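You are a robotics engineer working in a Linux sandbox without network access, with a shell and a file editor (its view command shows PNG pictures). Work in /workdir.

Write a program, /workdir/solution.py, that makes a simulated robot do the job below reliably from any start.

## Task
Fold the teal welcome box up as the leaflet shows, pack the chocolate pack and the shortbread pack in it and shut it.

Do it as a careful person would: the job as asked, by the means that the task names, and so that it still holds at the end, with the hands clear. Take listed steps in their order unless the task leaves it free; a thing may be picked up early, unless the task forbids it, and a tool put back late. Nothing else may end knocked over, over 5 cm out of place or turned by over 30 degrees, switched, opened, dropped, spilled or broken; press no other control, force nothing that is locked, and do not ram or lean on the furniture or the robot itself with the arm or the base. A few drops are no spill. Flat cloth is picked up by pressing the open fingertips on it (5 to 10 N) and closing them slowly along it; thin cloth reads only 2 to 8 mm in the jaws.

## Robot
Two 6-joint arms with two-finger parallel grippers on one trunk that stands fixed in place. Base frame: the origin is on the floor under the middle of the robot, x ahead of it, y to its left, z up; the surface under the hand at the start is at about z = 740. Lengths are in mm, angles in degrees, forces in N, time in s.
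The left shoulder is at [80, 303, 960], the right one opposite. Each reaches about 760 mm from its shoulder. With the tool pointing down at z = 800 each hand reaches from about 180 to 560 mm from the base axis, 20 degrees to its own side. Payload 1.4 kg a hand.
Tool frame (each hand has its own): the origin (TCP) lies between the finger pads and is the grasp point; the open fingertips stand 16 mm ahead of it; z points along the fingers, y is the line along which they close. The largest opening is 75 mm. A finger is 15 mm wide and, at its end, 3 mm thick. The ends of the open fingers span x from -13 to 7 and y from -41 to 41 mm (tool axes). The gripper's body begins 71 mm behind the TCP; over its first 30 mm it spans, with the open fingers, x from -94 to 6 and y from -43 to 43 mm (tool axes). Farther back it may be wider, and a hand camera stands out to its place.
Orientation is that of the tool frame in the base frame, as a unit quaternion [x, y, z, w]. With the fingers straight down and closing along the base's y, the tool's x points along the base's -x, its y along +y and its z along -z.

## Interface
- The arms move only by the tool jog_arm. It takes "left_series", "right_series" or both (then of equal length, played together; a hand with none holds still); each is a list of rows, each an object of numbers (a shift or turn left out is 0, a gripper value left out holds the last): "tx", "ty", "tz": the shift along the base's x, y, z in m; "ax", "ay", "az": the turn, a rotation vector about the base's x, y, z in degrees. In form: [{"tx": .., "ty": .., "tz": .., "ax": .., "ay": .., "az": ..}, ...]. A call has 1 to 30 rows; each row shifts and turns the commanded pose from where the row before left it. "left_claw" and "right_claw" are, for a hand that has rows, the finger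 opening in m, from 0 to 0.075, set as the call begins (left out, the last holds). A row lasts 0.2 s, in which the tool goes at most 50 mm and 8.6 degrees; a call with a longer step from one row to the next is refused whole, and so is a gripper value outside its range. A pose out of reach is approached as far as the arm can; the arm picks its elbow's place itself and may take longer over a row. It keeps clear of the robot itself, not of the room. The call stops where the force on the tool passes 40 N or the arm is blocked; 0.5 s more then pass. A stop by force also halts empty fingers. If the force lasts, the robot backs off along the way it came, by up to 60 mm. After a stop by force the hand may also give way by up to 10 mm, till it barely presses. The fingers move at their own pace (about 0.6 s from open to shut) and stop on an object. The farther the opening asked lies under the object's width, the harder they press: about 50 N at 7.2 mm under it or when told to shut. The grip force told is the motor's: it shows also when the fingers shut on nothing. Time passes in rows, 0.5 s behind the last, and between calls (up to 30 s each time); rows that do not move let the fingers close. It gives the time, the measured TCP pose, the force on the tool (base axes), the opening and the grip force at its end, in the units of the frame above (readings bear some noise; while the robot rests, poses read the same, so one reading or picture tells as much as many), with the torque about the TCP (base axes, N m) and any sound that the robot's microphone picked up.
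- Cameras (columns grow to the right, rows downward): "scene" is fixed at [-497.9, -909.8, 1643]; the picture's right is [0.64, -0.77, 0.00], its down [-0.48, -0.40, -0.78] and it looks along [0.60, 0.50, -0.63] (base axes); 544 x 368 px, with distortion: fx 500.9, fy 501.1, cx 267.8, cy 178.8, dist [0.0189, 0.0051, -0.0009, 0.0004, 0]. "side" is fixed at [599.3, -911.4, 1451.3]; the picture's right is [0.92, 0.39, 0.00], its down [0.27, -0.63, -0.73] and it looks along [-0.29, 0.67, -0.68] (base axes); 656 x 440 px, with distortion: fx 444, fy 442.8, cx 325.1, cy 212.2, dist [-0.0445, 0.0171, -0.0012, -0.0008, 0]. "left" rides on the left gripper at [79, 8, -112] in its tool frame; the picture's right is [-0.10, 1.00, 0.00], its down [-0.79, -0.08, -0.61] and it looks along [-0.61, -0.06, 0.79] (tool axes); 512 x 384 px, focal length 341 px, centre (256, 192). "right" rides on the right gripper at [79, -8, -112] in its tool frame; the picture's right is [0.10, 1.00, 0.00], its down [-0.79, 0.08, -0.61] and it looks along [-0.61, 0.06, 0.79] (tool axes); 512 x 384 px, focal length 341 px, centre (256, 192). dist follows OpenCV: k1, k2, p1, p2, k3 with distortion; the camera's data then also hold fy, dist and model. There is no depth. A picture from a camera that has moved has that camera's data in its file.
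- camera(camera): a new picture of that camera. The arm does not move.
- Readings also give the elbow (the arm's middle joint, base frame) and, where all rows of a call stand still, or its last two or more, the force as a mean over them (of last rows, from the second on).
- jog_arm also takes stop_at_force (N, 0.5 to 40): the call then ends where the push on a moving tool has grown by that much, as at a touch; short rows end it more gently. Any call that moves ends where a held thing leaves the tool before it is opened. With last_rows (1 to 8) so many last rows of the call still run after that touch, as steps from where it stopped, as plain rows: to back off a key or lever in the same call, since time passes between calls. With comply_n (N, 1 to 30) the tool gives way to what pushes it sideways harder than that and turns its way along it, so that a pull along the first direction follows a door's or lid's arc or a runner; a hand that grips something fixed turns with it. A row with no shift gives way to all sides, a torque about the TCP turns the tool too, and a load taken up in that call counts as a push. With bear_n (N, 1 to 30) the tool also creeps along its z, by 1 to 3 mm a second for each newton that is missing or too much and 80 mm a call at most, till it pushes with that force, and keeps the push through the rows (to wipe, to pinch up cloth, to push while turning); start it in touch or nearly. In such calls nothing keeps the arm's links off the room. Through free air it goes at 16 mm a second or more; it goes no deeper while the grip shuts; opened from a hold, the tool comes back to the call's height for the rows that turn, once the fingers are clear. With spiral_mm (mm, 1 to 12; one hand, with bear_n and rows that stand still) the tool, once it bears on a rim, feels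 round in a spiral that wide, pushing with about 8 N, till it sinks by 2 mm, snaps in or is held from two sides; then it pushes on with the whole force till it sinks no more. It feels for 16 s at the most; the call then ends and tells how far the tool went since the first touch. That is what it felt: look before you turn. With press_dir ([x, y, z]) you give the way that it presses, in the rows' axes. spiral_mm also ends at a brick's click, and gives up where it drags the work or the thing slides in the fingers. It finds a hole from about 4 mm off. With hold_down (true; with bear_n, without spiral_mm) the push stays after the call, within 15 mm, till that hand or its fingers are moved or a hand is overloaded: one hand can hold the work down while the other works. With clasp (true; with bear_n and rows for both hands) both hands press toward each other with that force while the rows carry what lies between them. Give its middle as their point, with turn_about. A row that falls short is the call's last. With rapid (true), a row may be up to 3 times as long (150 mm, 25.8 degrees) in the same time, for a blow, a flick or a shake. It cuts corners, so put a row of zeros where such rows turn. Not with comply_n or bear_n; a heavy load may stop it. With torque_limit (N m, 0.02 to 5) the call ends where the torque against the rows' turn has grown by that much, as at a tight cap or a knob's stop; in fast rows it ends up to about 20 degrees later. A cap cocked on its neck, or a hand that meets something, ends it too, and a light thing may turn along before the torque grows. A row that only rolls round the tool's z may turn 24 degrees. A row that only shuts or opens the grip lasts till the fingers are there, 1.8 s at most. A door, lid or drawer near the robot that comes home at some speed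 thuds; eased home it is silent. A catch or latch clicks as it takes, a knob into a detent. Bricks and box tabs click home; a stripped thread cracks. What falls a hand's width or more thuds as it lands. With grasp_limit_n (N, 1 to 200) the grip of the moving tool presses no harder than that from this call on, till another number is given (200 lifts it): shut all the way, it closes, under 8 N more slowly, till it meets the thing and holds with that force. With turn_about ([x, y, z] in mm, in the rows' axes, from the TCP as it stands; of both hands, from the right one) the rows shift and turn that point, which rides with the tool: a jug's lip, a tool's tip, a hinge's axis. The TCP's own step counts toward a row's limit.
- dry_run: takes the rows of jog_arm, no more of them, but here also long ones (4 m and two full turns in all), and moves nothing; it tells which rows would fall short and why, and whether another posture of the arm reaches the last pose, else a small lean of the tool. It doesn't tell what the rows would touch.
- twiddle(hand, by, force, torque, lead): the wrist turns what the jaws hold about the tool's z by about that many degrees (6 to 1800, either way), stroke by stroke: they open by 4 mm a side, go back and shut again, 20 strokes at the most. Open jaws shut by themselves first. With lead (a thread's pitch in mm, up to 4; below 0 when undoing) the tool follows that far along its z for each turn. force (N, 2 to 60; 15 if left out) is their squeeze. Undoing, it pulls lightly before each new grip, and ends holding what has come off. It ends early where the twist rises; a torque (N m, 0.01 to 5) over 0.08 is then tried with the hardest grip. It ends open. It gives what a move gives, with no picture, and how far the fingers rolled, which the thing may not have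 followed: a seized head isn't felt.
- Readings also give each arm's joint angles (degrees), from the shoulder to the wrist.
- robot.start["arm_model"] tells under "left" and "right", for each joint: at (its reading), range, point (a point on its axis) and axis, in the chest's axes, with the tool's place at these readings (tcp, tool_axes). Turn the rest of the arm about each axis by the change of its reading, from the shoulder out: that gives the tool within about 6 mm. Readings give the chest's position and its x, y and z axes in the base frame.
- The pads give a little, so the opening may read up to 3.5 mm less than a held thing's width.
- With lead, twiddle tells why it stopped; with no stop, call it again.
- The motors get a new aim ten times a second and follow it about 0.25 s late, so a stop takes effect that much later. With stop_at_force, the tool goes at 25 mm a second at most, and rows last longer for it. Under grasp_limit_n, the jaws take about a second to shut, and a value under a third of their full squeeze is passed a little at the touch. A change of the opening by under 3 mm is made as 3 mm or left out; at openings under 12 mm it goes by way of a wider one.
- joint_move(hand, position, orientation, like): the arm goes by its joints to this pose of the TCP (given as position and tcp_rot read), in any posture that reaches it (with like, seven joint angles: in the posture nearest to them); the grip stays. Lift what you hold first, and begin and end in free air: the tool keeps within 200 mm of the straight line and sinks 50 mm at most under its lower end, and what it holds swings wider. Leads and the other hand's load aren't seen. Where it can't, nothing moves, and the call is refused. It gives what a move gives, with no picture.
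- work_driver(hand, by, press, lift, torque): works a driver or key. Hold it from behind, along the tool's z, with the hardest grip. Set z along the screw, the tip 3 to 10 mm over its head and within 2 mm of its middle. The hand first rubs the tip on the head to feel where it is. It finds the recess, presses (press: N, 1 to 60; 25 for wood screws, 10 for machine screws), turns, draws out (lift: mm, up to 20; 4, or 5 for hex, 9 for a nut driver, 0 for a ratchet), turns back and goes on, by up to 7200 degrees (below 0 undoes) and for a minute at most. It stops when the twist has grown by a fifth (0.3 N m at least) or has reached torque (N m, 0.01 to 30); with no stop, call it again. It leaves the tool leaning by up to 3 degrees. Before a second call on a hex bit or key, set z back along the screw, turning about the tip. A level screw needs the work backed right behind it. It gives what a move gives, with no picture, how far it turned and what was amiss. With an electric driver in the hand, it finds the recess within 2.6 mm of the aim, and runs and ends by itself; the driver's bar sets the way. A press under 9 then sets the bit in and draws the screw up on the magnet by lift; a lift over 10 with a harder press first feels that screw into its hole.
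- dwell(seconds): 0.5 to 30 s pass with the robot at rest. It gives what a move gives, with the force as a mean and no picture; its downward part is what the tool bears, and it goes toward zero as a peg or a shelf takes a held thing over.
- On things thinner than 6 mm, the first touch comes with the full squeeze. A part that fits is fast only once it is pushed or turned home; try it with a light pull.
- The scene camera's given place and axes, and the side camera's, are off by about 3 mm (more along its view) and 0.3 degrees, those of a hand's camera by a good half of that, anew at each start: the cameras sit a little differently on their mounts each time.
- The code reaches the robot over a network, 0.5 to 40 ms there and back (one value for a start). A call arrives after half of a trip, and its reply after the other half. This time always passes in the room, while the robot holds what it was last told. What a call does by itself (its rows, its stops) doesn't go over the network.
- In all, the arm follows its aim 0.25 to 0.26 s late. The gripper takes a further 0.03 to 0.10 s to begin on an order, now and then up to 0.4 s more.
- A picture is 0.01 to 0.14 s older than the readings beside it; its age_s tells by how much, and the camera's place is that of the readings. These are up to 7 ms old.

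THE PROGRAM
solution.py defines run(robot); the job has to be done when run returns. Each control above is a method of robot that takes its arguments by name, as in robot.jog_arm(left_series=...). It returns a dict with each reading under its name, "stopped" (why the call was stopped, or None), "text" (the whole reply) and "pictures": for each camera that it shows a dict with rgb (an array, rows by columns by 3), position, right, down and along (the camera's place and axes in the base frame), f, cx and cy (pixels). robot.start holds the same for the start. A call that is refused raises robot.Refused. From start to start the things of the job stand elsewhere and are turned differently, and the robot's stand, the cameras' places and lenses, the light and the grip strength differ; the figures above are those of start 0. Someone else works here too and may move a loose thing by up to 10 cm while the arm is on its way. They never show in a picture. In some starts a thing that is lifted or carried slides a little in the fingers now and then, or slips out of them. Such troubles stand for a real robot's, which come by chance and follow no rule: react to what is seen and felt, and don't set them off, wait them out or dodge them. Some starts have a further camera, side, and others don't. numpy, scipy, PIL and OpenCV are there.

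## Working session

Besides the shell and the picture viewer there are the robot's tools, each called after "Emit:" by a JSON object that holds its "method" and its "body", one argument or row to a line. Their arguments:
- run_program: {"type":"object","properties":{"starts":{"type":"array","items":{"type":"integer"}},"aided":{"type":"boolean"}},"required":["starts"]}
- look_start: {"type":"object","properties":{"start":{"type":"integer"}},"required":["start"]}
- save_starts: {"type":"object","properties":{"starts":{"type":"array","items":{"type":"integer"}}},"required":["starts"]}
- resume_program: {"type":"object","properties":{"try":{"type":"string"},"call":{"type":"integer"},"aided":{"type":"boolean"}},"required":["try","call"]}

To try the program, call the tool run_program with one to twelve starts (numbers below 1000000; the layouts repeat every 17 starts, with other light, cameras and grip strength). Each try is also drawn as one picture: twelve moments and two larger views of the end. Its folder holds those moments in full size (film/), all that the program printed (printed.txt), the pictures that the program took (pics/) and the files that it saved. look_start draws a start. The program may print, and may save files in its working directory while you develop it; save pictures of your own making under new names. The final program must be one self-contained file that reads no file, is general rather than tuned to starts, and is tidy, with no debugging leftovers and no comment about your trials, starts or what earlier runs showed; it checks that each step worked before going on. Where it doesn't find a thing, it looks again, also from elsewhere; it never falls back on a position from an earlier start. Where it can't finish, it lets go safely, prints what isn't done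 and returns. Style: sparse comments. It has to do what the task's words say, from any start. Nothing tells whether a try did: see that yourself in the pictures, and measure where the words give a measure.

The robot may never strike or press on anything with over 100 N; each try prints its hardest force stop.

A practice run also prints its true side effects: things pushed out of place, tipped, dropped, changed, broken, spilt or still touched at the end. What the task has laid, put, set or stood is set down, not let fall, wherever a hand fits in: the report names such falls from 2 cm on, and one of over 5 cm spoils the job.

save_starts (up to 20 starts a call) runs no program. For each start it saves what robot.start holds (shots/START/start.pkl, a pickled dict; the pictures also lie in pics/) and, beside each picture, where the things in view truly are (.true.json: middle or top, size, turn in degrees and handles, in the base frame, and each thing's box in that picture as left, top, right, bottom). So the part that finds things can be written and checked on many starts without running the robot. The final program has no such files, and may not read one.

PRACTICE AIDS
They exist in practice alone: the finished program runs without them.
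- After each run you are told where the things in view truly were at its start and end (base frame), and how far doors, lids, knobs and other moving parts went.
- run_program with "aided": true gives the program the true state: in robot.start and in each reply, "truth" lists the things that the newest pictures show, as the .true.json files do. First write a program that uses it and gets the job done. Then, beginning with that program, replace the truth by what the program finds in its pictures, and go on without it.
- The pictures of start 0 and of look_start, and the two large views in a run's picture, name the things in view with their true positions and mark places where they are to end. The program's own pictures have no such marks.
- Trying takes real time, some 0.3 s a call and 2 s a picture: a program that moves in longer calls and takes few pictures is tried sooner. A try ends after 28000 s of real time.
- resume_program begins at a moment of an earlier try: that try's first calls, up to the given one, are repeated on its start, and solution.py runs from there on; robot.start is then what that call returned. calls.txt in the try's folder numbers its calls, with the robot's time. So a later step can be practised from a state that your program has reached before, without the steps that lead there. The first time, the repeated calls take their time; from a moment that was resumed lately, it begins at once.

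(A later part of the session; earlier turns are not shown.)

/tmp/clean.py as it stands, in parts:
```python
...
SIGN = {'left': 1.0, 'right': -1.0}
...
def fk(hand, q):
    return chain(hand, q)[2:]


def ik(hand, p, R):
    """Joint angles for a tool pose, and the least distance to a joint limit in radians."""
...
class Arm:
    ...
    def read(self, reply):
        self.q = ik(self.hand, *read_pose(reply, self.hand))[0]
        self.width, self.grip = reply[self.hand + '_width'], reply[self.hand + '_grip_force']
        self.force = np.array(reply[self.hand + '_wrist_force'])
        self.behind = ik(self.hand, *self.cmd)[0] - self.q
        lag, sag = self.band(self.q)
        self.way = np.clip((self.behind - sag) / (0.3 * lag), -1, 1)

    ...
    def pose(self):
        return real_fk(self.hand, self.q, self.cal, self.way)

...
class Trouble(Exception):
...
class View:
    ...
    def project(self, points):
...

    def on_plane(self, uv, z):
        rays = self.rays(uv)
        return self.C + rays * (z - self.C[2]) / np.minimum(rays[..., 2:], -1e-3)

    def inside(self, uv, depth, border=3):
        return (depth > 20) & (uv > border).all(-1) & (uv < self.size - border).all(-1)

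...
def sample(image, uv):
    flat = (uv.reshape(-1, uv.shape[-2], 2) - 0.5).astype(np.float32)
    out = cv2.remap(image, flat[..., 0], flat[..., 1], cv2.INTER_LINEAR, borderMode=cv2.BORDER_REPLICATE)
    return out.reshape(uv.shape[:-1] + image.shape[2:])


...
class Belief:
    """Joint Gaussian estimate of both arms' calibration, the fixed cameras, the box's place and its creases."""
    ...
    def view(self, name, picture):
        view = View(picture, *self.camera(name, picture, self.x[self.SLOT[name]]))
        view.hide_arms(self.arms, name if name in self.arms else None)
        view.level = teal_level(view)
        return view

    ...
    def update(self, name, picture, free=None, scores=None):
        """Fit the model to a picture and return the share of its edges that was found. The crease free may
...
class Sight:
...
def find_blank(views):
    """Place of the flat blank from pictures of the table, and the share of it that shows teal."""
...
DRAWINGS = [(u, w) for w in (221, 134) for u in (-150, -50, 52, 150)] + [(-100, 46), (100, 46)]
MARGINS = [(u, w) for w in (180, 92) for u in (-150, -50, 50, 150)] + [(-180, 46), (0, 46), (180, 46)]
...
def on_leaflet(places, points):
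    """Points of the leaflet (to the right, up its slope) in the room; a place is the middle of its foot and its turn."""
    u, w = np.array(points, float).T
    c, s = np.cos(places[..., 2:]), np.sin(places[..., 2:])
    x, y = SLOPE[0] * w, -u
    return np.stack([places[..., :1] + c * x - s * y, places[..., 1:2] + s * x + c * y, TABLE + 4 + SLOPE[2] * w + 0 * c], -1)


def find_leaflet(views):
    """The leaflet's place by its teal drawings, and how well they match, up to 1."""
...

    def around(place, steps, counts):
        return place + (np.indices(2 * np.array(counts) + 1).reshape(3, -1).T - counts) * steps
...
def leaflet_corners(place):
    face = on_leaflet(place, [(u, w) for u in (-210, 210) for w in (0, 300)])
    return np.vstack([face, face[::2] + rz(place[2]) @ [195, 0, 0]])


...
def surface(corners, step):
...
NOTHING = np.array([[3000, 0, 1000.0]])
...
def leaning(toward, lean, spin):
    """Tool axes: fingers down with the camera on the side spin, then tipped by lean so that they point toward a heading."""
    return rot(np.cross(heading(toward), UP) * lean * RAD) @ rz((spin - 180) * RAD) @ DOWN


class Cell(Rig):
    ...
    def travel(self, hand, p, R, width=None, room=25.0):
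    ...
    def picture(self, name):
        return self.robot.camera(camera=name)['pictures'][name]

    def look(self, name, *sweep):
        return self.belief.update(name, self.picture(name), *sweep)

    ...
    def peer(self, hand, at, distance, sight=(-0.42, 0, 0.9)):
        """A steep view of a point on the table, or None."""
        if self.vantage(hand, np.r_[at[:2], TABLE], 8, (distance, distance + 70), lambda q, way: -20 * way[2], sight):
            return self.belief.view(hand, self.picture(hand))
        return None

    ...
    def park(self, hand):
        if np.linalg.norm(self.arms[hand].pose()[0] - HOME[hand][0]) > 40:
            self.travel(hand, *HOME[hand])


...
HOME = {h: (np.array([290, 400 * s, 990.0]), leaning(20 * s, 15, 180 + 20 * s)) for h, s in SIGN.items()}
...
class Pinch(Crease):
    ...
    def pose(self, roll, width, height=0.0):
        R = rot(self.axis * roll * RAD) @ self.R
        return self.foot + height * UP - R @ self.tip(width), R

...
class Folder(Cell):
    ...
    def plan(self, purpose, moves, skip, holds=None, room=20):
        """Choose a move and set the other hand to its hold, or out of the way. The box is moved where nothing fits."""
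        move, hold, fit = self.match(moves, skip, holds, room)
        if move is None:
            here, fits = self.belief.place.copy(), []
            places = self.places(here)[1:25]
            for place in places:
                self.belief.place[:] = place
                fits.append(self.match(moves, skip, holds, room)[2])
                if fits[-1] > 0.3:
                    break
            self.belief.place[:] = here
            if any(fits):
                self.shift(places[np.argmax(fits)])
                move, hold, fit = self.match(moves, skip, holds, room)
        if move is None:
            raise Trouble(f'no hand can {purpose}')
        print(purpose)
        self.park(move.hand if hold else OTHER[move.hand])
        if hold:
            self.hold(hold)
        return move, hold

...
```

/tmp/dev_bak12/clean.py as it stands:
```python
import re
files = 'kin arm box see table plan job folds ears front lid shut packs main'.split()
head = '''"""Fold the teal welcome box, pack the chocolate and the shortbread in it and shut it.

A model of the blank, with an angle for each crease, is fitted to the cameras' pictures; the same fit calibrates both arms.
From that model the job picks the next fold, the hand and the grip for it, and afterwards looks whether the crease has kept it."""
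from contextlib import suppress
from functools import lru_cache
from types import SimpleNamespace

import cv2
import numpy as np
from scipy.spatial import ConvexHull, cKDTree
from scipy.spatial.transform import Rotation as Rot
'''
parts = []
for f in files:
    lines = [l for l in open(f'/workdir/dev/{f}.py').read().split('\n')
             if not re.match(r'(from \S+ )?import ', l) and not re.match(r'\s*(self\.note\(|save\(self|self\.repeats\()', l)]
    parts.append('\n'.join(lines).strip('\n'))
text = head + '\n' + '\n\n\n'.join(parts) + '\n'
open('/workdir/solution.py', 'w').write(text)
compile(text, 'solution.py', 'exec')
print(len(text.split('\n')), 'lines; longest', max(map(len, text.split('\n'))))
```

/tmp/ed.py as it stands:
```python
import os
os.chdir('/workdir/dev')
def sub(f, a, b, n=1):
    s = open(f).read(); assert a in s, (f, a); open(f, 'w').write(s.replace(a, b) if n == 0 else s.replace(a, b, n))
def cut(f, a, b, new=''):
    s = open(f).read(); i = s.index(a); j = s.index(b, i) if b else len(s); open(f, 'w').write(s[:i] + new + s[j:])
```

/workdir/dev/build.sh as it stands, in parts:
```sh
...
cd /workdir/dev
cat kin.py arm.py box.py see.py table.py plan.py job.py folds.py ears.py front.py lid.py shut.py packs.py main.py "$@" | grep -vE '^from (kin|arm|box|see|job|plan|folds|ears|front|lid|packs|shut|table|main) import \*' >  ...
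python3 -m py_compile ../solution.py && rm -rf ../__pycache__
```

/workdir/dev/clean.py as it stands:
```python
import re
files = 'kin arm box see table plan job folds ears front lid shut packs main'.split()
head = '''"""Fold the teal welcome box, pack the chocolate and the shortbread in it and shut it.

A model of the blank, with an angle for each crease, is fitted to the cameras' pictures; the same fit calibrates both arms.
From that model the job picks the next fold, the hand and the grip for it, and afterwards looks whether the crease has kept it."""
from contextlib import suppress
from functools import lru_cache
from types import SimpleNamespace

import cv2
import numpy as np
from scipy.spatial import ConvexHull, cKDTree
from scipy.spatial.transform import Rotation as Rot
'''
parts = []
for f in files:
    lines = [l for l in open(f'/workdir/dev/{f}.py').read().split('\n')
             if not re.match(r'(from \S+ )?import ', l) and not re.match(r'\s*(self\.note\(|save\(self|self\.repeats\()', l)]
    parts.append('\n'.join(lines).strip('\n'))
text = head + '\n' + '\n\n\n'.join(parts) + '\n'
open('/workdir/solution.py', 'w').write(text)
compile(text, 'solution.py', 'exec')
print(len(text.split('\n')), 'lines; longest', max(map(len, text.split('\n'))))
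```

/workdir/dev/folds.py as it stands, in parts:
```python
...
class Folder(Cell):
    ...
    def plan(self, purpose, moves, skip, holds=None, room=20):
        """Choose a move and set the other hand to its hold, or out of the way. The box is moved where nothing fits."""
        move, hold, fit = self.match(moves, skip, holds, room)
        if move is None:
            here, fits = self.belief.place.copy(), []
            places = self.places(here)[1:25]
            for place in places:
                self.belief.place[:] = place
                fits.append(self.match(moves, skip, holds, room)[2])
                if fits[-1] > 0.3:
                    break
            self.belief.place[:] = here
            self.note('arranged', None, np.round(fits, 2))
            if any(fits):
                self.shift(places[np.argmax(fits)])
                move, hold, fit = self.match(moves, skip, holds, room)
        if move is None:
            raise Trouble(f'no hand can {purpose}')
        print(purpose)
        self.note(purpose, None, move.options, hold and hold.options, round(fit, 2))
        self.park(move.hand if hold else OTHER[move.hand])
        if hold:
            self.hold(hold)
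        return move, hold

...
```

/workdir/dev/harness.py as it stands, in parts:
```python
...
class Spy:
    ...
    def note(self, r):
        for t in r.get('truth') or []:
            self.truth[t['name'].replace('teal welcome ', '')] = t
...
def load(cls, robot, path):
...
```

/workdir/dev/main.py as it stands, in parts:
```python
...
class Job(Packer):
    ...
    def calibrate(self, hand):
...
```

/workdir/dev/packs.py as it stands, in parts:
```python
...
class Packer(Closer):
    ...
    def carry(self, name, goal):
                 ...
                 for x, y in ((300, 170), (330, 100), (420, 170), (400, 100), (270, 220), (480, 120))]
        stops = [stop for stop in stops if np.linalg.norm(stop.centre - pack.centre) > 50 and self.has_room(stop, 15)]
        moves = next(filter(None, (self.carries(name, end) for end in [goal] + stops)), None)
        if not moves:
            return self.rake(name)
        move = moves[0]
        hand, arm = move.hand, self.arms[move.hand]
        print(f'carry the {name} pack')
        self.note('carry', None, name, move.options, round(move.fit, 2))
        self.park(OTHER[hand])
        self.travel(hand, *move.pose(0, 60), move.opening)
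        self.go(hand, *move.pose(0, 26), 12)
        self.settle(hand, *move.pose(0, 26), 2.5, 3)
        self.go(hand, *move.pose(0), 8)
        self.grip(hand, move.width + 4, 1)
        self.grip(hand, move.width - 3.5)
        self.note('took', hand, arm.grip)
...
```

```bash
cd /workdir; ls shots | tr '\n' ' '; grep -n "leaflet" dev/main.py; grep -h -i "leaflet" runs/09[5-9]*/log.txt | cut -c1-160 | head -50; cat > /tmp/lf.py <<'E'
import sys,pickle,glob,json,os
sys.path.insert(0,'/workdir')
import numpy as np, solution as S
class R: pass
for d in sorted(glob.glob('/workdir/shots/*/'),key=lambda d:int(d.split('/')[-2])):
    st=pickle.load(open(d+'start.pkl','rb'))
    r=R(); r.start=st
    j=S.Job(r)
    fixed=[n for n in ('scene','side') if n in st['pictures']]
    views=[j.belief.view(n,st['pictures'][n]) for n in fixed]
    pl,m=S.find_leaflet(views)
    print(d.split('/')[-2],len(fixed),np.round(pl,2),round(float(m),2),flush=True)
E
timeout 200 python3 /tmp/lf.py
```

```text
0 1 10 11 12 13 14 15 16 2 3 4 5 6 7 8 9 10:        """Find the leaflet and the blank, calibrate both arms on the blank, and find the table's rim and the packs."""
22:            leaflet, match = find_leaflet(views)
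23:            self.fixtures = surface(leaflet_corners(leaflet if match > 0.25 else np.array([520, -150, 0.0])), 12)
25:            self.note('found', None, leaflet, round(match, 2), self.belief.place, round(share, 2))
0 2 [ 5.51e+02 -3.24e+02 -3.10e-01] 0.6
1 2 [ 6.65e+02 -1.80e+01 -3.00e-02] 0.87
2 2 [ 6.44e+02 -2.46e+02  1.60e-01] 0.87
3 2 [ 5.30e+02 -2.67e+02  5.00e-02] 0.92
4 2 [ 6.80e+02 -3.57e+02 -1.80e-01] 0.88
5 2 [ 6.68e+02 -1.83e+02 -2.10e-01] 0.87
6 2 [ 6.44e+02 -1.56e+02 -3.00e-02] 0.94
7 2 [ 6.11e+02 -3.60e+01 -1.00e-01] 0.85
8 2 [ 6.74e+02 -2.28e+02  2.40e-01] 0.93
9 2 [ 6.23e+02 -2.46e+02 -3.00e-02] 0.93
10 2 [ 5.72e+02 -1.83e+02 -3.00e-02] 0.93
11 2 [ 7.22e+02 -1.29e+02 -1.60e-01] 0.91
12 2 [ 6.95e+02 -2.97e+02  3.00e-02] 0.88
13 2 [ 6.35e+02 -2.76e+02 -2.10e-01] 0.91
14 2 [ 6.02e+02 -3.45e+02  8.00e-02] 0.9
15 2 [ 6.11e+02 -3.24e+02 -3.00e-02] 0.77
16 2 [ 6.74e+02 -1.44e+02  1.30e-01] 0.86
```

```bash
cd /workdir; cat > /tmp/lf.py <<'E'
import sys,pickle,glob,json,os
sys.path.insert(0,'/workdir')
import numpy as np, solution as S
np.set_printoptions(suppress=True)
class R: pass
for d in sorted(glob.glob('/workdir/shots/*/'),key=lambda d:int(d.split('/')[-2])):
    st=pickle.load(open(d+'start.pkl','rb'))
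    r=R(); r.start=st
    j=S.Job(r)
    out=[]
    for names in (('scene','side'),('scene',),('scene','left','right')):
        views=[j.belief.view(n,st['pictures'][n]) for n in names]
        pl,m=S.find_leaflet(views)
        b,sh=S.find_blank(views)
        out.append(f"{np.round(pl,1)} {m:.2f} blank {np.round(b,1)} {sh:.2f}")
    print(d.split('/')[-2],' | '.join(out),flush=True)
E
timeout 280 python3 /tmp/lf.py; grep -h " found" runs/099*/log.txt | cut -c1-140; ls runs/099*/pics | grep -c side; for d in runs/099*; do echo $d $(ls $d/pics | grep -c side); done
```

```text
0 [ 551.  -324.    -0.3] 0.60 blank [ 340.  -312.     2.8] 0.97 | [ 557.  -318.    -0.3] 0.60 blank [ 336.  -304.     2.8] 0.81 | [ 554.  -318.    -0.3] 0.27 blank [ 336.  -308.     2.8] 0.86
1 [665. -18.  -0.] 0.87 blank [436.  -28.    3.4] 0.93 | [671. -21.  -0.] 0.91 blank [436.  -32.    3.4] 0.95 | [671. -21.  -0.] 0.30 blank [436.  -28.    3.4] 0.87
2 [ 644.  -246.     0.2] 0.87 blank [ 428.  -180.     2.7] 1.00 | [ 641.  -246.     0.2] 0.94 blank [ 424.  -180.     2.7] 0.98 | [ 641.  -246.     0.2] 0.35 blank [ 428.  -184.     2.7] 1.00
3 [ 530.  -267.     0.1] 0.92 blank [ 268.  -176.     2.6] 0.65 | [ 533.  -273.     0.1] 0.94 blank [ 268.  -180.     2.6] 0.55 | [ 530.  -273.     0.1] 0.34 blank [ 268.  -176.     2.6] 0.56
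4 [ 680.  -357.    -0.2] 0.88 blank [ 428.  -192.     3.4] 0.96 | [ 677.  -372.    -0.2] 0.92 blank [ 428.  -212.     3.3] 0.84 | [ 677.  -372.    -0.2] 0.31 blank [ 428.  -204.     3.3] 0.93
5 [ 668.  -183.    -0.2] 0.87 blank [492.    0.    3.2] 0.97 | [ 665.  -186.    -0.2] 0.87 blank [492.   -4.    3.2] 0.82 | [ 665.  -186.    -0.2] 0.29 blank [496.   -8.    3.2] 0.88
6 [ 644. -156.   -0.] 0.94 blank [ 456.  -232.     2.9] 1.01 | [ 641. -156.   -0.] 0.96 blank [ 456.  -232.     2.9] 1.02 | [ 638.  -153.    -0.1] 0.33 blank [ 460.  -228.     2.9] 1.01
7 [611.  -36.   -0.1] 0.85 blank [308.   -4.    3.6] 1.02 | [611.  -39.   -0.1] 0.78 blank [308.   -8.    3.6] 0.46 | [611.  -39.   -0.1] 0.26 blank [300.  -12.    3.7] 0.77
8 [ 674.  -228.     0.2] 0.93 blank [448.  -64.    3.6] 0.90 | [ 674.  -225.     0.2] 0.97 blank [444.  -60.    3.6] 0.77 | [ 674.  -225.     0.2] 0.32 blank [444.  -56.    3.6] 0.83
9 [ 623. -246.   -0.] 0.93 blank [ 348.  -200.     3.8] 0.94 | [ 620. -249.   -0.] 0.97 blank [ 348.  -200.     3.8] 0.96 | [ 620. -249.   -0.] 0.34 blank [ 348.  -200.     3.8] 0.92
10 [ 572. -183.   -0.] 0.93 blank [356.  -40.    3.1] 1.03 | [ 572. -183.   -0.] 0.94 blank [356.  -36.    3.1] 0.96 | [ 572. -183.   -0.] 0.33 blank [356.  -36.    3.1] 0.96
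11 [ 722.  -129.    -0.2] 0.91 blank [ 456. -232.    3.] 0.99 | [ 725.  -126.    -0.2] 0.91 blank [ 460. -228.    3.] 0.89 | [ 725.  -126.    -0.2] 0.30 blank [ 460. -228.    3.] 0.93
12 [ 695. -297.    0.] 0.88 blank [ 464.  -208.     3.6] 1.02 | [ 692. -297.    0.] 0.96 blank [ 460.  -204.     3.6] 0.60 | [ 692. -297.    0.] 0.32 blank [ 460.  -208.     3.6] 0.93
13 [ 635.  -276.    -0.2] 0.91 blank [ 408.  -304.     2.9] 0.99 | [ 635.  -276.    -0.2] 0.90 blank [ 408.  -304.     2.9] 0.99 | [ 635.  -276.    -0.2] 0.35 blank [ 416.  -304.     2.9] 1.00
14 [ 602.  -345.     0.1] 0.90 blank [ 408.  -300.     2.8] 0.99 | [ 605.  -342.     0.1] 0.94 blank [ 412.  -296.     2.8] 1.02 | [ 605.  -342.     0.1] 0.35 blank [ 416.  -300.     2.8] 1.02
15 [ 611. -324.   -0.] 0.77 blank [ 396.  -184.     3.4] 0.97 | [ 605.  -324.    -0.1] 0.94 blank [ 392.  -184.     3.4] 1.01 | [ 605. -327.   -0.] 0.35 blank [ 392.  -184.     3.4] 0.98
16 [ 674.  -144.     0.1] 0.86 blank [ 404.  -236.     3.5] 0.95 | [ 671.  -150.     0.1] 0.92 blank [ 400.  -240.     3.5] 0.95 | [ 671.  -150.     0.1] 0.31 blank [ 404.  -240.     3.5] 1.00
4 found  [ 548.  -324.    -0.3] 0.83 [ 332.  -312.     2.8] 0.95 T 335,-311 y161 
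4 found  [659. -18.  -0.] 0.9 [428.  -28.    3.4] 1.01 T 432,-23 y-169 
4 found  [ 647.  -249.     0.2] 0.86 [ 428.  -184.     2.7] 0.91 T 427,-183 y157 
4 found  [ 527.  -261.     0.1] 0.7 [ 264.  -172.     2.6] 0.52 T 265,-176 y147 
4 found  [ 674.  -348.    -0.2] 0.85 [ 420.  -192.     3.4] 0.93 T 427,-196 y-169 
4 found  [ 671.  -189.    -0.2] 0.88 [492.  -12.    3.2] 0.98 T 496,-5 y-175 
4 found  [ 647. -153.   -0.] 0.72 [ 460.  -232.     2.9] 1.0 T 456,-232 y168 
4 found  [617.  -36.   -0.1] 0.5 [312.   -4.    3.6] 0.97 T 308,-10 y-153 
4 found  [ 677.  -231.     0.2] 0.72 [452.  -64.    3.6] 0.99 T 451,-62 y-155 
4 found  [ 620. -249.   -0.] 0.85 [ 344.  -204.     3.8] 0.94 T 341,-203 y-144 
4 found  [ 638.  -279.    -0.2] 0.83 [ 412.  -304.     2.9] 0.99 T 413,-302 y167 
4 found  [ 677.  -147.     0.2] 0.81 [ 400.  -236.     3.5] 0.97 T 403,-239 y-162 
48
runs/099_start5100 4
runs/099_start5101 4
runs/099_start5102 4
runs/099_start5103 4
runs/099_start5104 4
runs/099_start5105 4
runs/099_start5106 4
runs/099_start5107 4
runs/099_start5108 4
runs/099_start5109 4
runs/099_start5113 4
runs/099_start5116 4
```

```bash
cd /workdir/dev; cp -r /workdir/dev /tmp/dev_bak13; sed -n 1,50p main.py; grep -n "find_leaflet" *.py; sed -n 1,60p mock.py | cut -c1-170
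```

```text
from packs import *

# ---------------------------------------------------------------- the job

EARS = ['front ear+', 'front ear-', 'back ear+', 'back ear-']


class Job(Packer):
    def explore(self):
        """Find the leaflet and the blank, calibrate both arms on the blank, and find the table's rim and the packs."""
        fixed = [name for name in ('scene', 'side') if name in self.robot.start['pictures']]
        views = [self.belief.view(name, self.robot.start['pictures'][name]) for name in fixed]
        for tries in range(4):
            self.belief = Belief(self.arms, self.packs)
            for hand, sign in SIGN.items():
                if tries:
                    self.travel(hand, np.array([290, (380 - 90 * tries + 60) * sign, 1050]), leaning(0, 10, 180 - 25 * sign), 75)
                    views.append(self.belief.view(hand, self.picture(hand)))
                else:
                    self.park(hand)
            views += [self.belief.view(name, self.picture(name)) for name in fixed]
            leaflet, match = find_leaflet(views)
            self.fixtures = surface(leaflet_corners(leaflet if match > 0.25 else np.array([520, -150, 0.0])), 12)
            self.belief.place[:], share = find_blank(views)
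            self.note('found', None, leaflet, round(match, 2), self.belief.place, round(share, 2))
            if share > 0.45 and all(self.calibrate(hand) for hand in SIGN):
                break
            views = views[-len(fixed):]
        else:
            raise Trouble('the blank is not to be seen')
        self.look('scene')
        views = [self.peer('right', (300, -120), 340, OVERVIEW)]
        self.park('right')
        views += [self.peer('left', at, 340, OVERVIEW) for at in ((290, 130), (400, 400), (560, 130))]
        views = [view for view in views if view]
        self.rim = find_rim(views)
        if self.rim is None:
            raise Trouble('the table is not to be seen')
        self.note('rim', None, self.rim)
        for name in PACKS:
            if self.sight_pack(name, views) < 0.8:
                self.spot_pack(name)

    def calibrate(self, hand):
        self.park(OTHER[hand])
        seen = 0
        for tries in range(12):
            seen += self.survey(hand) > SURE
            if seen == 6:
                return True
main.py:22:            leaflet, match = find_leaflet(views)
table.py:19:def find_leaflet(views):
import os, sys, runpy, time, pickle, json, glob, numpy as np
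S = int(sys.argv[1]) if len(sys.argv) > 1 else None
D = f'/tmp/mock{"" if S is None else S}'
os.environ['MOCK'] = '1'; os.makedirs(D, exist_ok=True); os.chdir(D)
from scipy.spatial.transform import Rotation as Rot
G = runpy.run_path('/workdir/solution.py'); G = G['run'].__globals__
class Mock:
    class Refused(Exception): pass
    def __init__(s): s.start = {} if S is None else pickle.load(open(f'/workdir/shots/{S}/start.pkl', 'rb')); s.t = 0; s.n = 0
    def adopt(s, job): s.job = job; s.w = {h: a.width for h, a in job.arms.items()}
    def reply(s):
        r = {'stopped': None, 'text': '', 'time': s.t}; s.n += 1
        for h, a in s.job.arms.items():
            p, R = G['fk'](h, a.aim)
            r.update({h + '_position': p, h + '_tcp_rot': Rot.from_matrix(R).as_quat(), h + '_width': s.w[h], h + '_wrist_force': [0, 0, 20], h + '_grip_force': 9})
        return r
    def jog_arm(s, **k):
        for h in s.w:
            if h + '_claw' in k: assert 0 <= k[h + '_claw'] <= .075 and h + '_series' in k; s.w[h] = 9 if k[h + '_claw'] == .003 else max(k[h + '_claw'] * 1000, 2)
            s.t += .2 * len(k.get(h + '_series', []))
        return s.reply()
    def joint_move(s, **k): return s.reply()
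    def dwell(s, seconds): s.t += seconds; return s.reply()
m = Mock(); t = time.time()
Job = G['Job']
def explore(J):
    m.adopt(J)
    T = {t['name']: t for f in glob.glob(f'/workdir/shots/{S}/pics/*.true.json') for t in json.load(open(f))['things']}
    b = T['teal welcome box']; J.belief.place[:] = [*b['centre'][:2], b['yaw'] * G['RAD']]
    J.fixtures = G['surface'](G['leaflet_corners'](pickle.load(open('/workdir/dev/leaflets.pkl', 'rb'))[S]), 12)
    J.rim = np.array([270 if S in (1, 2, 4, 5, 8, 11, 12, 16) else 160, 352.])
    J.belief.P *= 0.01
    for n, size in G['PACKS'].items(): t = T[n + ' pack']; J.packs[n] = G['Pack'](size, t['centre'], t['yaw'] * G['RAD'])
    J.park('left'); J.park('right')
Job.explore = explore
Job.spot_pack = lambda J, name: J.packs[name]
Job.survey = lambda J, *a, **k: True
seat = Job.press_home
def seat2(J, *a): seat(J, *a); J.heard += 'click click'
Job.press_home = seat2
Job.review = lambda J, hand, names, shapes: J.belief.angle('lid') > 40 and J.belief.assume(G['shaped'](J.belief.state, dict(zip(names, shapes[-1]))))
pry = Job.pry
def pry2(J, name, rest): pry(J, name, rest); J.belief.expect(name, 26, 1)
Job.pry = pry2
try: G['run'](m)
finally: print(S, 'mock calls', m.n, 'sim', round(m.t), 'real', round(time.time() - t))
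```

```bash
cd /workdir/dev; cat > /tmp/e1.py <<'E'
exec(open('/tmp/ed.py').read())
s = open('main.py').read()
a = s.index('    def explore(self):'); b = s.index("        views = [self.peer('right', (300, -120)")
s = s[:a] + '''    def sight_leaflet(self, views):
        """Take the best sight of the leaflet as its place, and tell whether that is known."""
        place, match = max(map(find_leaflet, views), key=lambda found: found[1])
        self.note('leaflet', None, place, round(match, 2))
        if match > 0.35:
            self.fixtures = surface(leaflet_corners(place), 12)
        return self.fixtures is not NOTHING

    def find_work(self):
        """Find the leaflet and the blank in the scene, or else with all the cameras, and calibrate both arms on the blank."""
        fixed = [name for name in ('scene', 'side') if name in self.robot.start['pictures']]
        first = self.belief.view('scene', self.robot.start['pictures']['scene'])
        for tries in range(4):
            self.belief = Belief(self.arms, self.packs)
            views = [] if tries else [first]
            for hand, sign in SIGN.items():
                if tries:
                    self.travel(hand, np.array([290, (440 - 90 * tries) * sign, 1050]), leaning(0, 10, 180 - 25 * sign), 75)
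                    views.append(self.belief.view(hand, self.picture(hand)))
                else:
                    self.park(hand)
            views += [self.belief.view(name, self.picture(name)) for name in fixed[:tries + 1]]
            self.belief.place[:], share = find_blank(views)
            self.note('found', None, self.belief.place, round(share, 2))
            if self.sight_leaflet(views) and share > 0.45 and all(self.calibrate(hand) for hand in SIGN):
                return
        raise Trouble('the blank or the leaflet is not to be seen')

    def explore(self):
        """Find the things on the table, and its rim."""
        self.find_work()
        self.look('scene')
''' + s[b:]
s = s.replace("""        self.park('right')
        views += [self.peer('left', at, 340""", """        self.park('right')
        self.sight_leaflet([self.belief.view('scene', self.picture('scene'))])
        views += [self.peer('left', at, 340""")
open('main.py', 'w').write(s)
s = open('table.py').read()
a = s.index('def find_leaflet'); b = s.index('    def around(')
s = s[:a] + '''def find_leaflet(view):
    """The leaflet's place by its teal drawings, and how well they match, up to 1."""
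    points = [(u + du, w + dw) for u, w in DRAWINGS for du, dw in ((-16, 6), (16, -6))] + MARGINS
    weights = np.r_[np.full(2 * len(DRAWINGS), 0.5 / len(DRAWINGS)), np.full(len(MARGINS), -1.5 / len(MARGINS))]
    tint = cv2.GaussianBlur(np.clip((view.teal - np.median(view.teal) - 0.03) / 0.08, 0, 1) * (view.hidden == 0), (0, 0), 1.5)

    def match(places):
        uv, depth = view.project(on_leaflet(places, points))
        return (sample(tint, uv) * view.inside(uv, depth)) @ weights

''' + s[b:]
open('table.py', 'w').write(s)
E
python3 /tmp/e1.py; python3 clean.py
cat > /tmp/lf.py <<'E'
import sys,pickle,glob,json,os
sys.path.insert(0,'/workdir')
import numpy as np, solution as S, cv2
np.set_printoptions(suppress=True)
class R: pass
print('single views at the start')
for d in sorted(glob.glob('/workdir/shots/*/'),key=lambda d:int(d.split('/')[-2])):
    st=pickle.load(open(d+'start.pkl','rb'))
    r=R(); r.start=st
    j=S.Job(r)
    out=[]
    for n in ('scene','side','left','right'):
        pl,m=S.find_leaflet(j.belief.view(n,st['pictures'][n]))
        out.append(f"{n} {np.round(pl,1)} {m:.2f}")
    print(d.split('/')[-2],' | '.join(out),flush=True)
E
timeout 280 python3 /tmp/lf.py; ls /workdir/runs/099_start5107/pics | head -12; cat /workdir/runs/099_start5107/pics/*scene.json | head -c 900; head -8 /workdir/runs/099_start5107/calls.txt | cut -c1-200
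```

```text
2697 lines; longest 160
single views at the start
0 scene [ 557.  -318.    -0.3] 0.60 | side [ 551.  -327.    -0.3] 0.62 | left [401.  426.   -0.1] 0.12 | right [ 494.  -381.     0.9] 0.25
1 scene [671. -21.  -0.] 0.91 | side [662. -18.  -0.] 0.88 | left [416.  105.    0.3] 0.10 | right [ 416.  -222.    -0.3] 0.20
2 scene [ 641.  -246.     0.2] 0.94 | side [ 650.  -249.     0.2] 0.85 | left [458.  432.   -0.1] 0.09 | right [ 458.  -156.     0.4] 0.28
3 scene [ 533.  -273.     0.1] 0.94 | side [ 530.  -264.     0.1] 0.96 | left [ 443.  -120.     0.8] 0.20 | right [401.   -9.   -0.7] 0.22
4 scene [ 677.  -372.    -0.2] 0.92 | side [ 680.  -354.    -0.2] 0.96 | left [410.  372.   -0.1] 0.09 | right [ 449.  -309.    -0.4] 0.20
5 scene [ 665.  -186.    -0.2] 0.87 | side [ 671.  -177.    -0.2] 0.92 | left [458.   87.   -0.2] 0.25 | right [ 413. -255.   -0.] 0.25
6 scene [ 641. -156.   -0.] 0.96 | side [ 641. -153.   -0.] 0.94 | left [404.  411.   -0.5] 0.09 | right [ 473.  -261.    -0.3] 0.25
7 scene [611.  -39.   -0.1] 0.78 | side [611.  -33.   -0.1] 0.92 | left [386.  198.   -0.9] 0.15 | right [ 404.  -117.     0.2] 0.24
8 scene [ 674.  -225.     0.2] 0.97 | side [ 674.  -228.     0.2] 0.89 | left [488.   63.   -0.8] 0.15 | right [ 449.  -252.     0.2] 0.20
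9 scene [ 620. -249.   -0.] 0.97 | side [ 623. -246.   -0.] 0.89 | left [398.  414.   -0.2] 0.06 | right [ 443. -324.    0.] 0.28
10 scene [ 572. -183.   -0.] 0.94 | side [ 569. -189.   -0.] 0.94 | left [416.  174.   -0.9] 0.15 | right [389.  -93.   -0.3] 0.29
11 scene [ 725.  -126.    -0.2] 0.91 | side [ 719.  -126.    -0.2] 0.94 | left [386.  432.   -0.5] 0.08 | right [ 470.  -318.    -0.7] 0.24
12 scene [ 692. -297.    0.] 0.96 | side [ 695. -300.    0.] 0.81 | left [ 395.  -132.     0.1] 0.20 | right [ 494.  -300.     0.7] 0.20
13 scene [ 635.  -276.    -0.2] 0.90 | side [ 635.  -279.    -0.2] 0.91 | left [389.  321.    0.1] 0.09 | right [ 440.  -369.    -0.5] 0.25
14 scene [ 605.  -342.     0.1] 0.94 | side [ 596.  -357.     0.1] 0.91 | left [383.  321.    0.5] 0.06 | right [ 470.  -333.    -0.2] 0.29
15 scene [ 605.  -324.    -0.1] 0.94 | side [ 626.  -321.    -0.1] 0.89 | left [431.   48.   -0.9] 0.15 | right [ 452. -309.    0.] 0.27
16 scene [ 671.  -150.     0.1] 0.92 | side [ 677.  -138.     0.1] 0.87 | left [389.  354.   -0.1] 0.07 | right [ 446.  -348.    -0.2] 0.20
000_left.json
000_left.png
000_right.json
000_right.png
000_scene.json
000_scene.png
000_side.json
000_side.png
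003_scene.json
003_scene.png
004_side.json
004_side.png
{"position": [52.6, -692.5, 1372.8], "right": [0.9269, -0.3753, 0.0], "down": [-0.2254, -0.5567, -0.7996], "along": [0.3001, 0.7411, -0.6006], "f": 500.9, "cx": 267.8, "cy": 178.8, "fy": 501.1, "dist": [0.0189, 0.0051, -0.0009, 0.0004, 0], "model": "radial", "age_s": 0.034}{"position": [52.6, -692.5, 1372.8], "right": [0.9269, -0.3753, 0.0], "down": [-0.2254, -0.5567, -0.7996], "along": [0.3001, 0.7411, -0.6006], "f": 500.9, "cx": 267.8, "cy": 178.8, "fy": 501.1, "dist": [0.0189, 0.0051, -0.0009, 0.0004, 0], "model": "radial", "age_s": 0.04}{"position": [52.6, -692.5, 1372.8], "right": [0.9269, -0.3753, 0.0], "down": [-0.2254, -0.5567, -0.7996], "along": [0.3001, 0.7411, -0.6006], "f": 500.9, "cx": 267.8, "cy": 178.8, "fy": 501.1, "dist": [0.0189, 0.0051, -0.0009, 0.0004, 0], "model": "radial", "age_s": 0.032}1 2.0 s jog_arm
2 5.0 s jog_arm
3 5.0 s camera
4 5.0 s camera
5 13.6 s jog_arm
6 14.3 s jog_arm
7 14.3 s camera
8 18.2 s jog_arm
```

```bash
cd /workdir/dev; cat > /tmp/lf2.py <<'E'
import sys,pickle,glob,json,os
sys.path.insert(0,'/workdir')
import numpy as np, solution as S, cv2
np.set_printoptions(suppress=True)
class R: pass
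seen=set()
for d in sorted(glob.glob('/workdir/runs/09[5-9]_start*/'))[::-1]:
    n=int(d.split('start')[1][:-1])
    f=sorted(glob.glob(d+'pics/*_scene.png'))
    if n%17 in seen or len(f)<2: continue
    seen.add(n%17)
    st=pickle.load(open(f'/workdir/shots/{n%17}/start.pkl','rb'))
    r=R(); r.start=st
    j=S.Job(r)
    out=[];views=[]
    for k in (0,1):
        pic=json.load(open(f[k][:-3]+'json')); pic={a:(np.array(b) if isinstance(b,list) else b) for a,b in pic.items()}
        pic['rgb']=cv2.imread(f[k])[...,::-1]
        if k:
            for h,a in j.arms.items(): a.q=S.ik(h,*S.HOME[h])[0]
        v=j.belief.view('scene',pic); views.append(v)
        pl,m=S.find_leaflet(v)
        out.append(f"{np.round(pl,1)} {m:.2f}")
    b,sh=S.find_blank(views)
    print(n,n%17,os.path.basename(f[1]),' | '.join(out),'blank',np.round(b,2),round(sh,2),flush=True)
E
timeout 280 python3 /tmp/lf2.py
```

```text
5116 16 003_scene.png [ 674.  -147.     0.2] 0.92 | [ 674.  -147.     0.2] 0.92 blank [ 400.   -236.      3.46] 0.93
5113 13 003_scene.png [ 641.  -282.    -0.2] 0.88 | [ 641.  -282.    -0.2] 0.88 blank [ 412.   -304.      2.93] 0.88
5109 9 003_scene.png [ 617. -246.   -0.] 0.97 | [ 626.  -240.    -0.1] 0.59 blank [ 344.   -200.      3.77] 0.98
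5108 8 003_scene.png [ 674.  -225.     0.2] 0.52 | [ 674.  -225.     0.2] 0.52 blank [448.   -64.     3.56] 0.99
5107 7 003_scene.png [614.  -39.   -0.1] 0.98 | [ 419.  -213.     0.4] 0.15 blank [312.    -4.     3.61] 0.99
5106 6 003_scene.png [ 650. -156.   -0.] 0.83 | [ 650. -156.   -0.] 0.70 blank [ 464.   -232.      2.93] 1.0
5105 5 004_scene.png [ 671.  -195.    -0.2] 0.92 | [ 671.  -195.    -0.2] 0.92 blank [492.   -12.     3.25] 0.87
5104 4 003_scene.png [ 665.  -345.    -0.2] 0.91 | [ 668.  -342.    -0.2] 0.91 blank [ 420.   -192.      3.35] 0.93
5103 3 003_scene.png [ 521.  -270.     0.1] 0.87 | [ 521.  -270.     0.1] 0.87 blank [ 260.   -176.      2.57] 0.59
5102 2 003_scene.png [ 644.  -258.     0.2] 0.85 | [ 644.  -258.     0.2] 0.95 blank [ 428.   -188.      2.72] 1.01
5101 1 003_scene.png [659. -21.  -0.] 0.84 | [659. -21.  -0.] 0.84 blank [428.   -32.     3.35] 1.04
5100 0 003_scene.png [ 542.  -327.    -0.3] 0.90 | [ 542.  -327.    -0.3] 0.90 blank [ 328.   -312.      2.83] 0.88
3415 15 003_scene.png [ 605.  -306.    -0.1] 0.58 | [ 605.  -306.    -0.1] 0.86 blank [ 388.  -164.     3.4] 0.74
3414 14 003_scene.png [ 602.  -348.     0.1] 0.95 | [ 602.  -351.     0.1] 0.69 blank [ 408.   -300.      2.83] 1.01
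3412 12 004_scene.png [ 701. -297.    0.] 0.98 | [ 701. -297.    0.] 0.98 blank [ 468.   -204.      3.61] 0.66
3411 11 003_scene.png [ 719.  -132.    -0.2] 0.91 | [ 719.  -135.    -0.2] 0.82 blank [ 456.   -236.      3.04] 0.98
3410 10 004_scene.png [ 563. -198.   -0.] 0.95 | [ 566. -198.   -0.] 0.77 blank [352.   -52.     3.09] 0.9
```

```bash
cd /workdir/dev; cat > /tmp/e2.py <<'E'
s = open('main.py').read()
a = s.index('    def find_work(self):'); b = s.index("        views = [self.peer('right', (300, -120)")
s = s[:a] + '''    def find_work(self):
        """Find the leaflet and the blank in the scene, or else with all the cameras, and calibrate both arms on the blank."""
        start = self.robot.start['pictures']
        scenes = [self.belief.view('scene', start['scene'])]
        for tries in range(4):
            self.belief, others = Belief(self.arms, self.packs), []
            for hand, sign in SIGN.items():
                if tries:
                    self.travel(hand, np.array([290, (440 - 90 * tries) * sign, 1050]), leaning(0, 10, 180 - 25 * sign), 75)
                    others.append(self.belief.view(hand, self.picture(hand)))
                else:
                    self.park(hand)
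            scenes = [scenes[-1], self.belief.view('scene', self.picture('scene'))]
            if tries and 'side' in start:
                others.append(self.belief.view('side', self.picture('side')))
            self.belief.place[:], share = find_blank(scenes + others)
            self.note('found', None, self.belief.place, round(share, 2))
            if self.sight_leaflet(scenes + others) and share > 0.45 and all(self.calibrate(hand) for hand in SIGN):
                break
        else:
            raise Trouble('the blank or the leaflet is not to be seen')
        self.look('scene')
        for view in scenes:
            view.C, view.R = self.belief.camera('scene', start['scene'], self.belief.x[Belief.SLOT['scene']])
        self.sight_leaflet(scenes)

    def explore(self):
        """Find the things on the table, and its rim."""
        self.find_work()
''' + s[b:]
s = s.replace("        self.sight_leaflet([self.belief.view('scene', self.picture('scene'))])\n", "")
open('main.py', 'w').write(s)
E
python3 /tmp/e2.py; python3 clean.py
cat > /tmp/lf3.py <<'E'
import sys,pickle
sys.path.insert(0,'/workdir')
import numpy as np, solution as S
from scipy.spatial.transform import Rotation as Rot
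np.set_printoptions(suppress=True)
class M:
    class Refused(Exception): pass
    def __init__(s,n,side):
        s.start=pickle.load(open(f'/workdir/shots/{n}/start.pkl','rb'))
        if not side: del s.start['pictures']['side']
    def reply(s):
        r={'stopped':None,'text':''}
        for h,a in s.job.arms.items():
            p,R=S.fk(h,a.aim); r.update({h+'_position':p,h+'_tcp_rot':Rot.from_matrix(R).as_quat(),h+'_width':75,h+'_wrist_force':[0,0,0],h+'_grip_force':0})
        return r
    def jog_arm(s,**k): return s.reply()
    joint_move=jog_arm
    def camera(s,camera): return s.start
for n,side,fails in ((4,True,0),(15,False,0),(7,True,2),(3,False,3)):
    m=M(n,side); j=m.job=S.Job(m); left=[fails]
    def cal(hand):
        left[0]-=1; return left[0]<0
    j.calibrate=cal
    try:
        j.find_work(); print(n,'ok',np.round(j.belief.place,2),j.fixtures.mean(0).round(),[a.pose()[0].round() for a in j.arms.values()])
    except S.Trouble as t: print(n,'trouble',t)
E
timeout 250 python3 /tmp/lf3.py; sed -n '/^class Job/,/def calibrate/p' ../solution.py
python3 - <<'E'
import ast,re
src=open('/workdir/solution.py').read(); t=ast.parse(src)
names=re.findall(r'[A-Za-z_]\w*',src)
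from collections import Counter
c=Counter(names)
for n in ast.walk(t):
    if isinstance(n,(ast.FunctionDef,ast.ClassDef)) and c[n.name]<2: print('unused def',n.name)
    if isinstance(n,ast.Name) and isinstance(n.ctx,ast.Store) and c[n.id]<2: print('unused name',n.id,n.lineno)
    if isinstance(n,ast.Attribute) and isinstance(n.ctx,ast.Store) and c[n.attr]<2: print('unused attr',n.attr,n.lineno)
for f in ast.walk(t):
    if isinstance(f,ast.FunctionDef):
        st={x.id for x in ast.walk(f) if isinstance(x,ast.Name) and isinstance(x.ctx,ast.Store)}|{a.arg for a in f.args.args}
        ld={x.id for x in ast.walk(f) if isinstance(x,ast.Name) and isinstance(x.ctx,ast.Load)}
        u=st-ld-{'_','self'}
        if u: print(f.name,f.lineno,u)
import builtins,symtable
def und(tb,top):
    for s in tb.get_symbols():
        if s.is_global() and s.is_referenced() and s.get_name() not in top and not hasattr(builtins,s.get_name()): print('undefined',s.get_name(),tb.get_name())
    for ch in tb.get_children(): und(ch,top)
tb=symtable.symtable(src,'s','exec'); und(tb,{s.get_name() for s in tb.get_symbols() if s.is_assigned() or s.is_imported() or s.is_namespace()})
print([l for l in src.split('\n') if re.search(r'truth|note\(|repeats|open\(|pickle',l)])
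E
```

```text
2701 lines; longest 160
4 ok [ 427.49 -205.32    3.32] [ 791. -388.  841.] [array([285., 431., 984.]), array([ 290., -400.,  990.])]
15 ok [ 393.62 -182.53    3.42] [ 725. -324.  841.] [array([290., 400., 990.]), array([ 290., -399.,  990.])]
7 ok [310.91  -4.21   3.62] [760. 175. 841.] [array([ 290.,  260., 1050.]), array([ 290., -260., 1050.])]
3 trouble the blank or the leaflet is not to be seen
class Job(Packer):
    def sight_leaflet(self, views):
        """Take the best sight of the leaflet as its place, and tell whether that is known."""
        place, match = max(map(find_leaflet, views), key=lambda found: found[1])
        if match > 0.35:
            self.fixtures = surface(leaflet_corners(place), 12)
        return self.fixtures is not NOTHING

    def find_work(self):
        """Find the leaflet and the blank in the scene, or else with all the cameras, and calibrate both arms on the blank."""
        start = self.robot.start['pictures']
        scenes = [self.belief.view('scene', start['scene'])]
        for tries in range(4):
            self.belief, others = Belief(self.arms, self.packs), []
            for hand, sign in SIGN.items():
                if tries:
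                    self.travel(hand, np.array([290, (440 - 90 * tries) * sign, 1050]), leaning(0, 10, 180 - 25 * sign), 75)
                    others.append(self.belief.view(hand, self.picture(hand)))
                else:
                    self.park(hand)
            scenes = [scenes[-1], self.belief.view('scene', self.picture('scene'))]
            if tries and 'side' in start:
                others.append(self.belief.view('side', self.picture('side')))
            self.belief.place[:], share = find_blank(scenes + others)
            if self.sight_leaflet(scenes + others) and share > 0.45 and all(self.calibrate(hand) for hand in SIGN):
                break
        else:
            raise Trouble('the blank or the leaflet is not to be seen')
        self.look('scene')
        for view in scenes:
            view.C, view.R = self.belief.camera('scene', start['scene'], self.belief.x[Belief.SLOT['scene']])
        self.sight_leaflet(scenes)

    def explore(self):
        """Find the things on the table, and its rim."""
        self.find_work()
        views = [self.peer('right', (300, -120), 340, OVERVIEW)]
        self.park('right')
        views += [self.peer('left', at, 340, OVERVIEW) for at in ((290, 130), (400, 400), (560, 130))]
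        views = [view for view in views if view]
        self.rim = find_rim(views)
        if self.rim is None:
            raise Trouble('the table is not to be seen')
        for name in PACKS:
            if self.sight_pack(name, views) < 0.8:
                self.spot_pack(name)

    def calibrate(self, hand):
unused def run
unused def on_plane
plan 1603 {'fit'}
outline 1940 {'shared'}
outline 2096 {'shared'}
['    def reopen(self):']
```

```bash
cd /workdir/dev; cat > /tmp/e3.py <<'E'
import re
s=open('main.py').read(); assert 'scenes = [scenes[-1], ' in s; open('main.py','w').write(s.replace('scenes = [scenes[-1], ','scenes = [scenes[0], '))
s=open('see.py').read(); a=s.index('    def on_plane('); b=s.index('    def inside('); open('see.py','w').write(s[:a]+s[b:])
import glob
for f in ('job.py','folds.py'):
    s=open(f).read()
    if 'move, hold, fit = self.match(moves, skip, holds, room)' in s:
        print(f,[l for l in s.split('\n') if 'note(' in l and 'fit' in l])
        s=s.replace('move, hold, fit = self.match(moves, skip, holds, room)','move, hold, _ = self.match(moves, skip, holds, room)')
        s='\n'.join(l.replace('round(fit, 2)','round(move.fit, 2)') if 'note(' in l else l for l in s.split('\n'))
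        open(f,'w').write(s)
E
python3 /tmp/e3.py; python3 clean.py; timeout 250 python3 /tmp/lf3.py; sed -n '/    def plan(/,/return move, hold/p' ../solution.py; cp ../solution.py /tmp/final_v1.py; md5sum ../solution.py
```

```text
folds.py ["            self.note('arranged', None, np.round(fits, 2))", '        self.note(purpose, None, move.options, hold and hold.options, round(fit, 2))', "                self.note('drag', None, [(hold.options, self.in_box(hold.p)[1].round(), round(hold.push[2]), round(hold.fit, 2)) for hold in pair])"]
2697 lines; longest 160
4 ok [ 427.49 -205.32    3.32] [ 791. -388.  841.] [array([285., 431., 984.]), array([ 290., -400.,  990.])]
15 ok [ 393.62 -182.53    3.42] [ 725. -324.  841.] [array([290., 400., 990.]), array([ 290., -399.,  990.])]
7 ok [310.91  -4.21   3.62] [730. -45. 841.] [array([ 290.,  260., 1050.]), array([ 290., -260., 1050.])]
3 ok [ 270.36 -175.71    2.57] [ 648. -260.  841.] [array([ 290.,  170., 1050.]), array([ 290., -170., 1050.])]
    def plan(self, purpose, moves, skip, holds=None, room=20):
        """Choose a move and set the other hand to its hold, or out of the way. The box is moved where nothing fits."""
        move, hold, _ = self.match(moves, skip, holds, room)
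        if move is None:
            here, fits = self.belief.place.copy(), []
            places = self.places(here)[1:25]
            for place in places:
                self.belief.place[:] = place
                fits.append(self.match(moves, skip, holds, room)[2])
                if fits[-1] > 0.3:
                    break
            self.belief.place[:] = here
            if any(fits):
                self.shift(places[np.argmax(fits)])
                move, hold, _ = self.match(moves, skip, holds, room)
        if move is None:
            raise Trouble(f'no hand can {purpose}')
        print(purpose)
        self.park(move.hand if hold else OTHER[move.hand])
        if hold:
            self.hold(hold)
        return move, hold
75dd974f64ef600a55efe2e4b18e494a  ../solution.py
```

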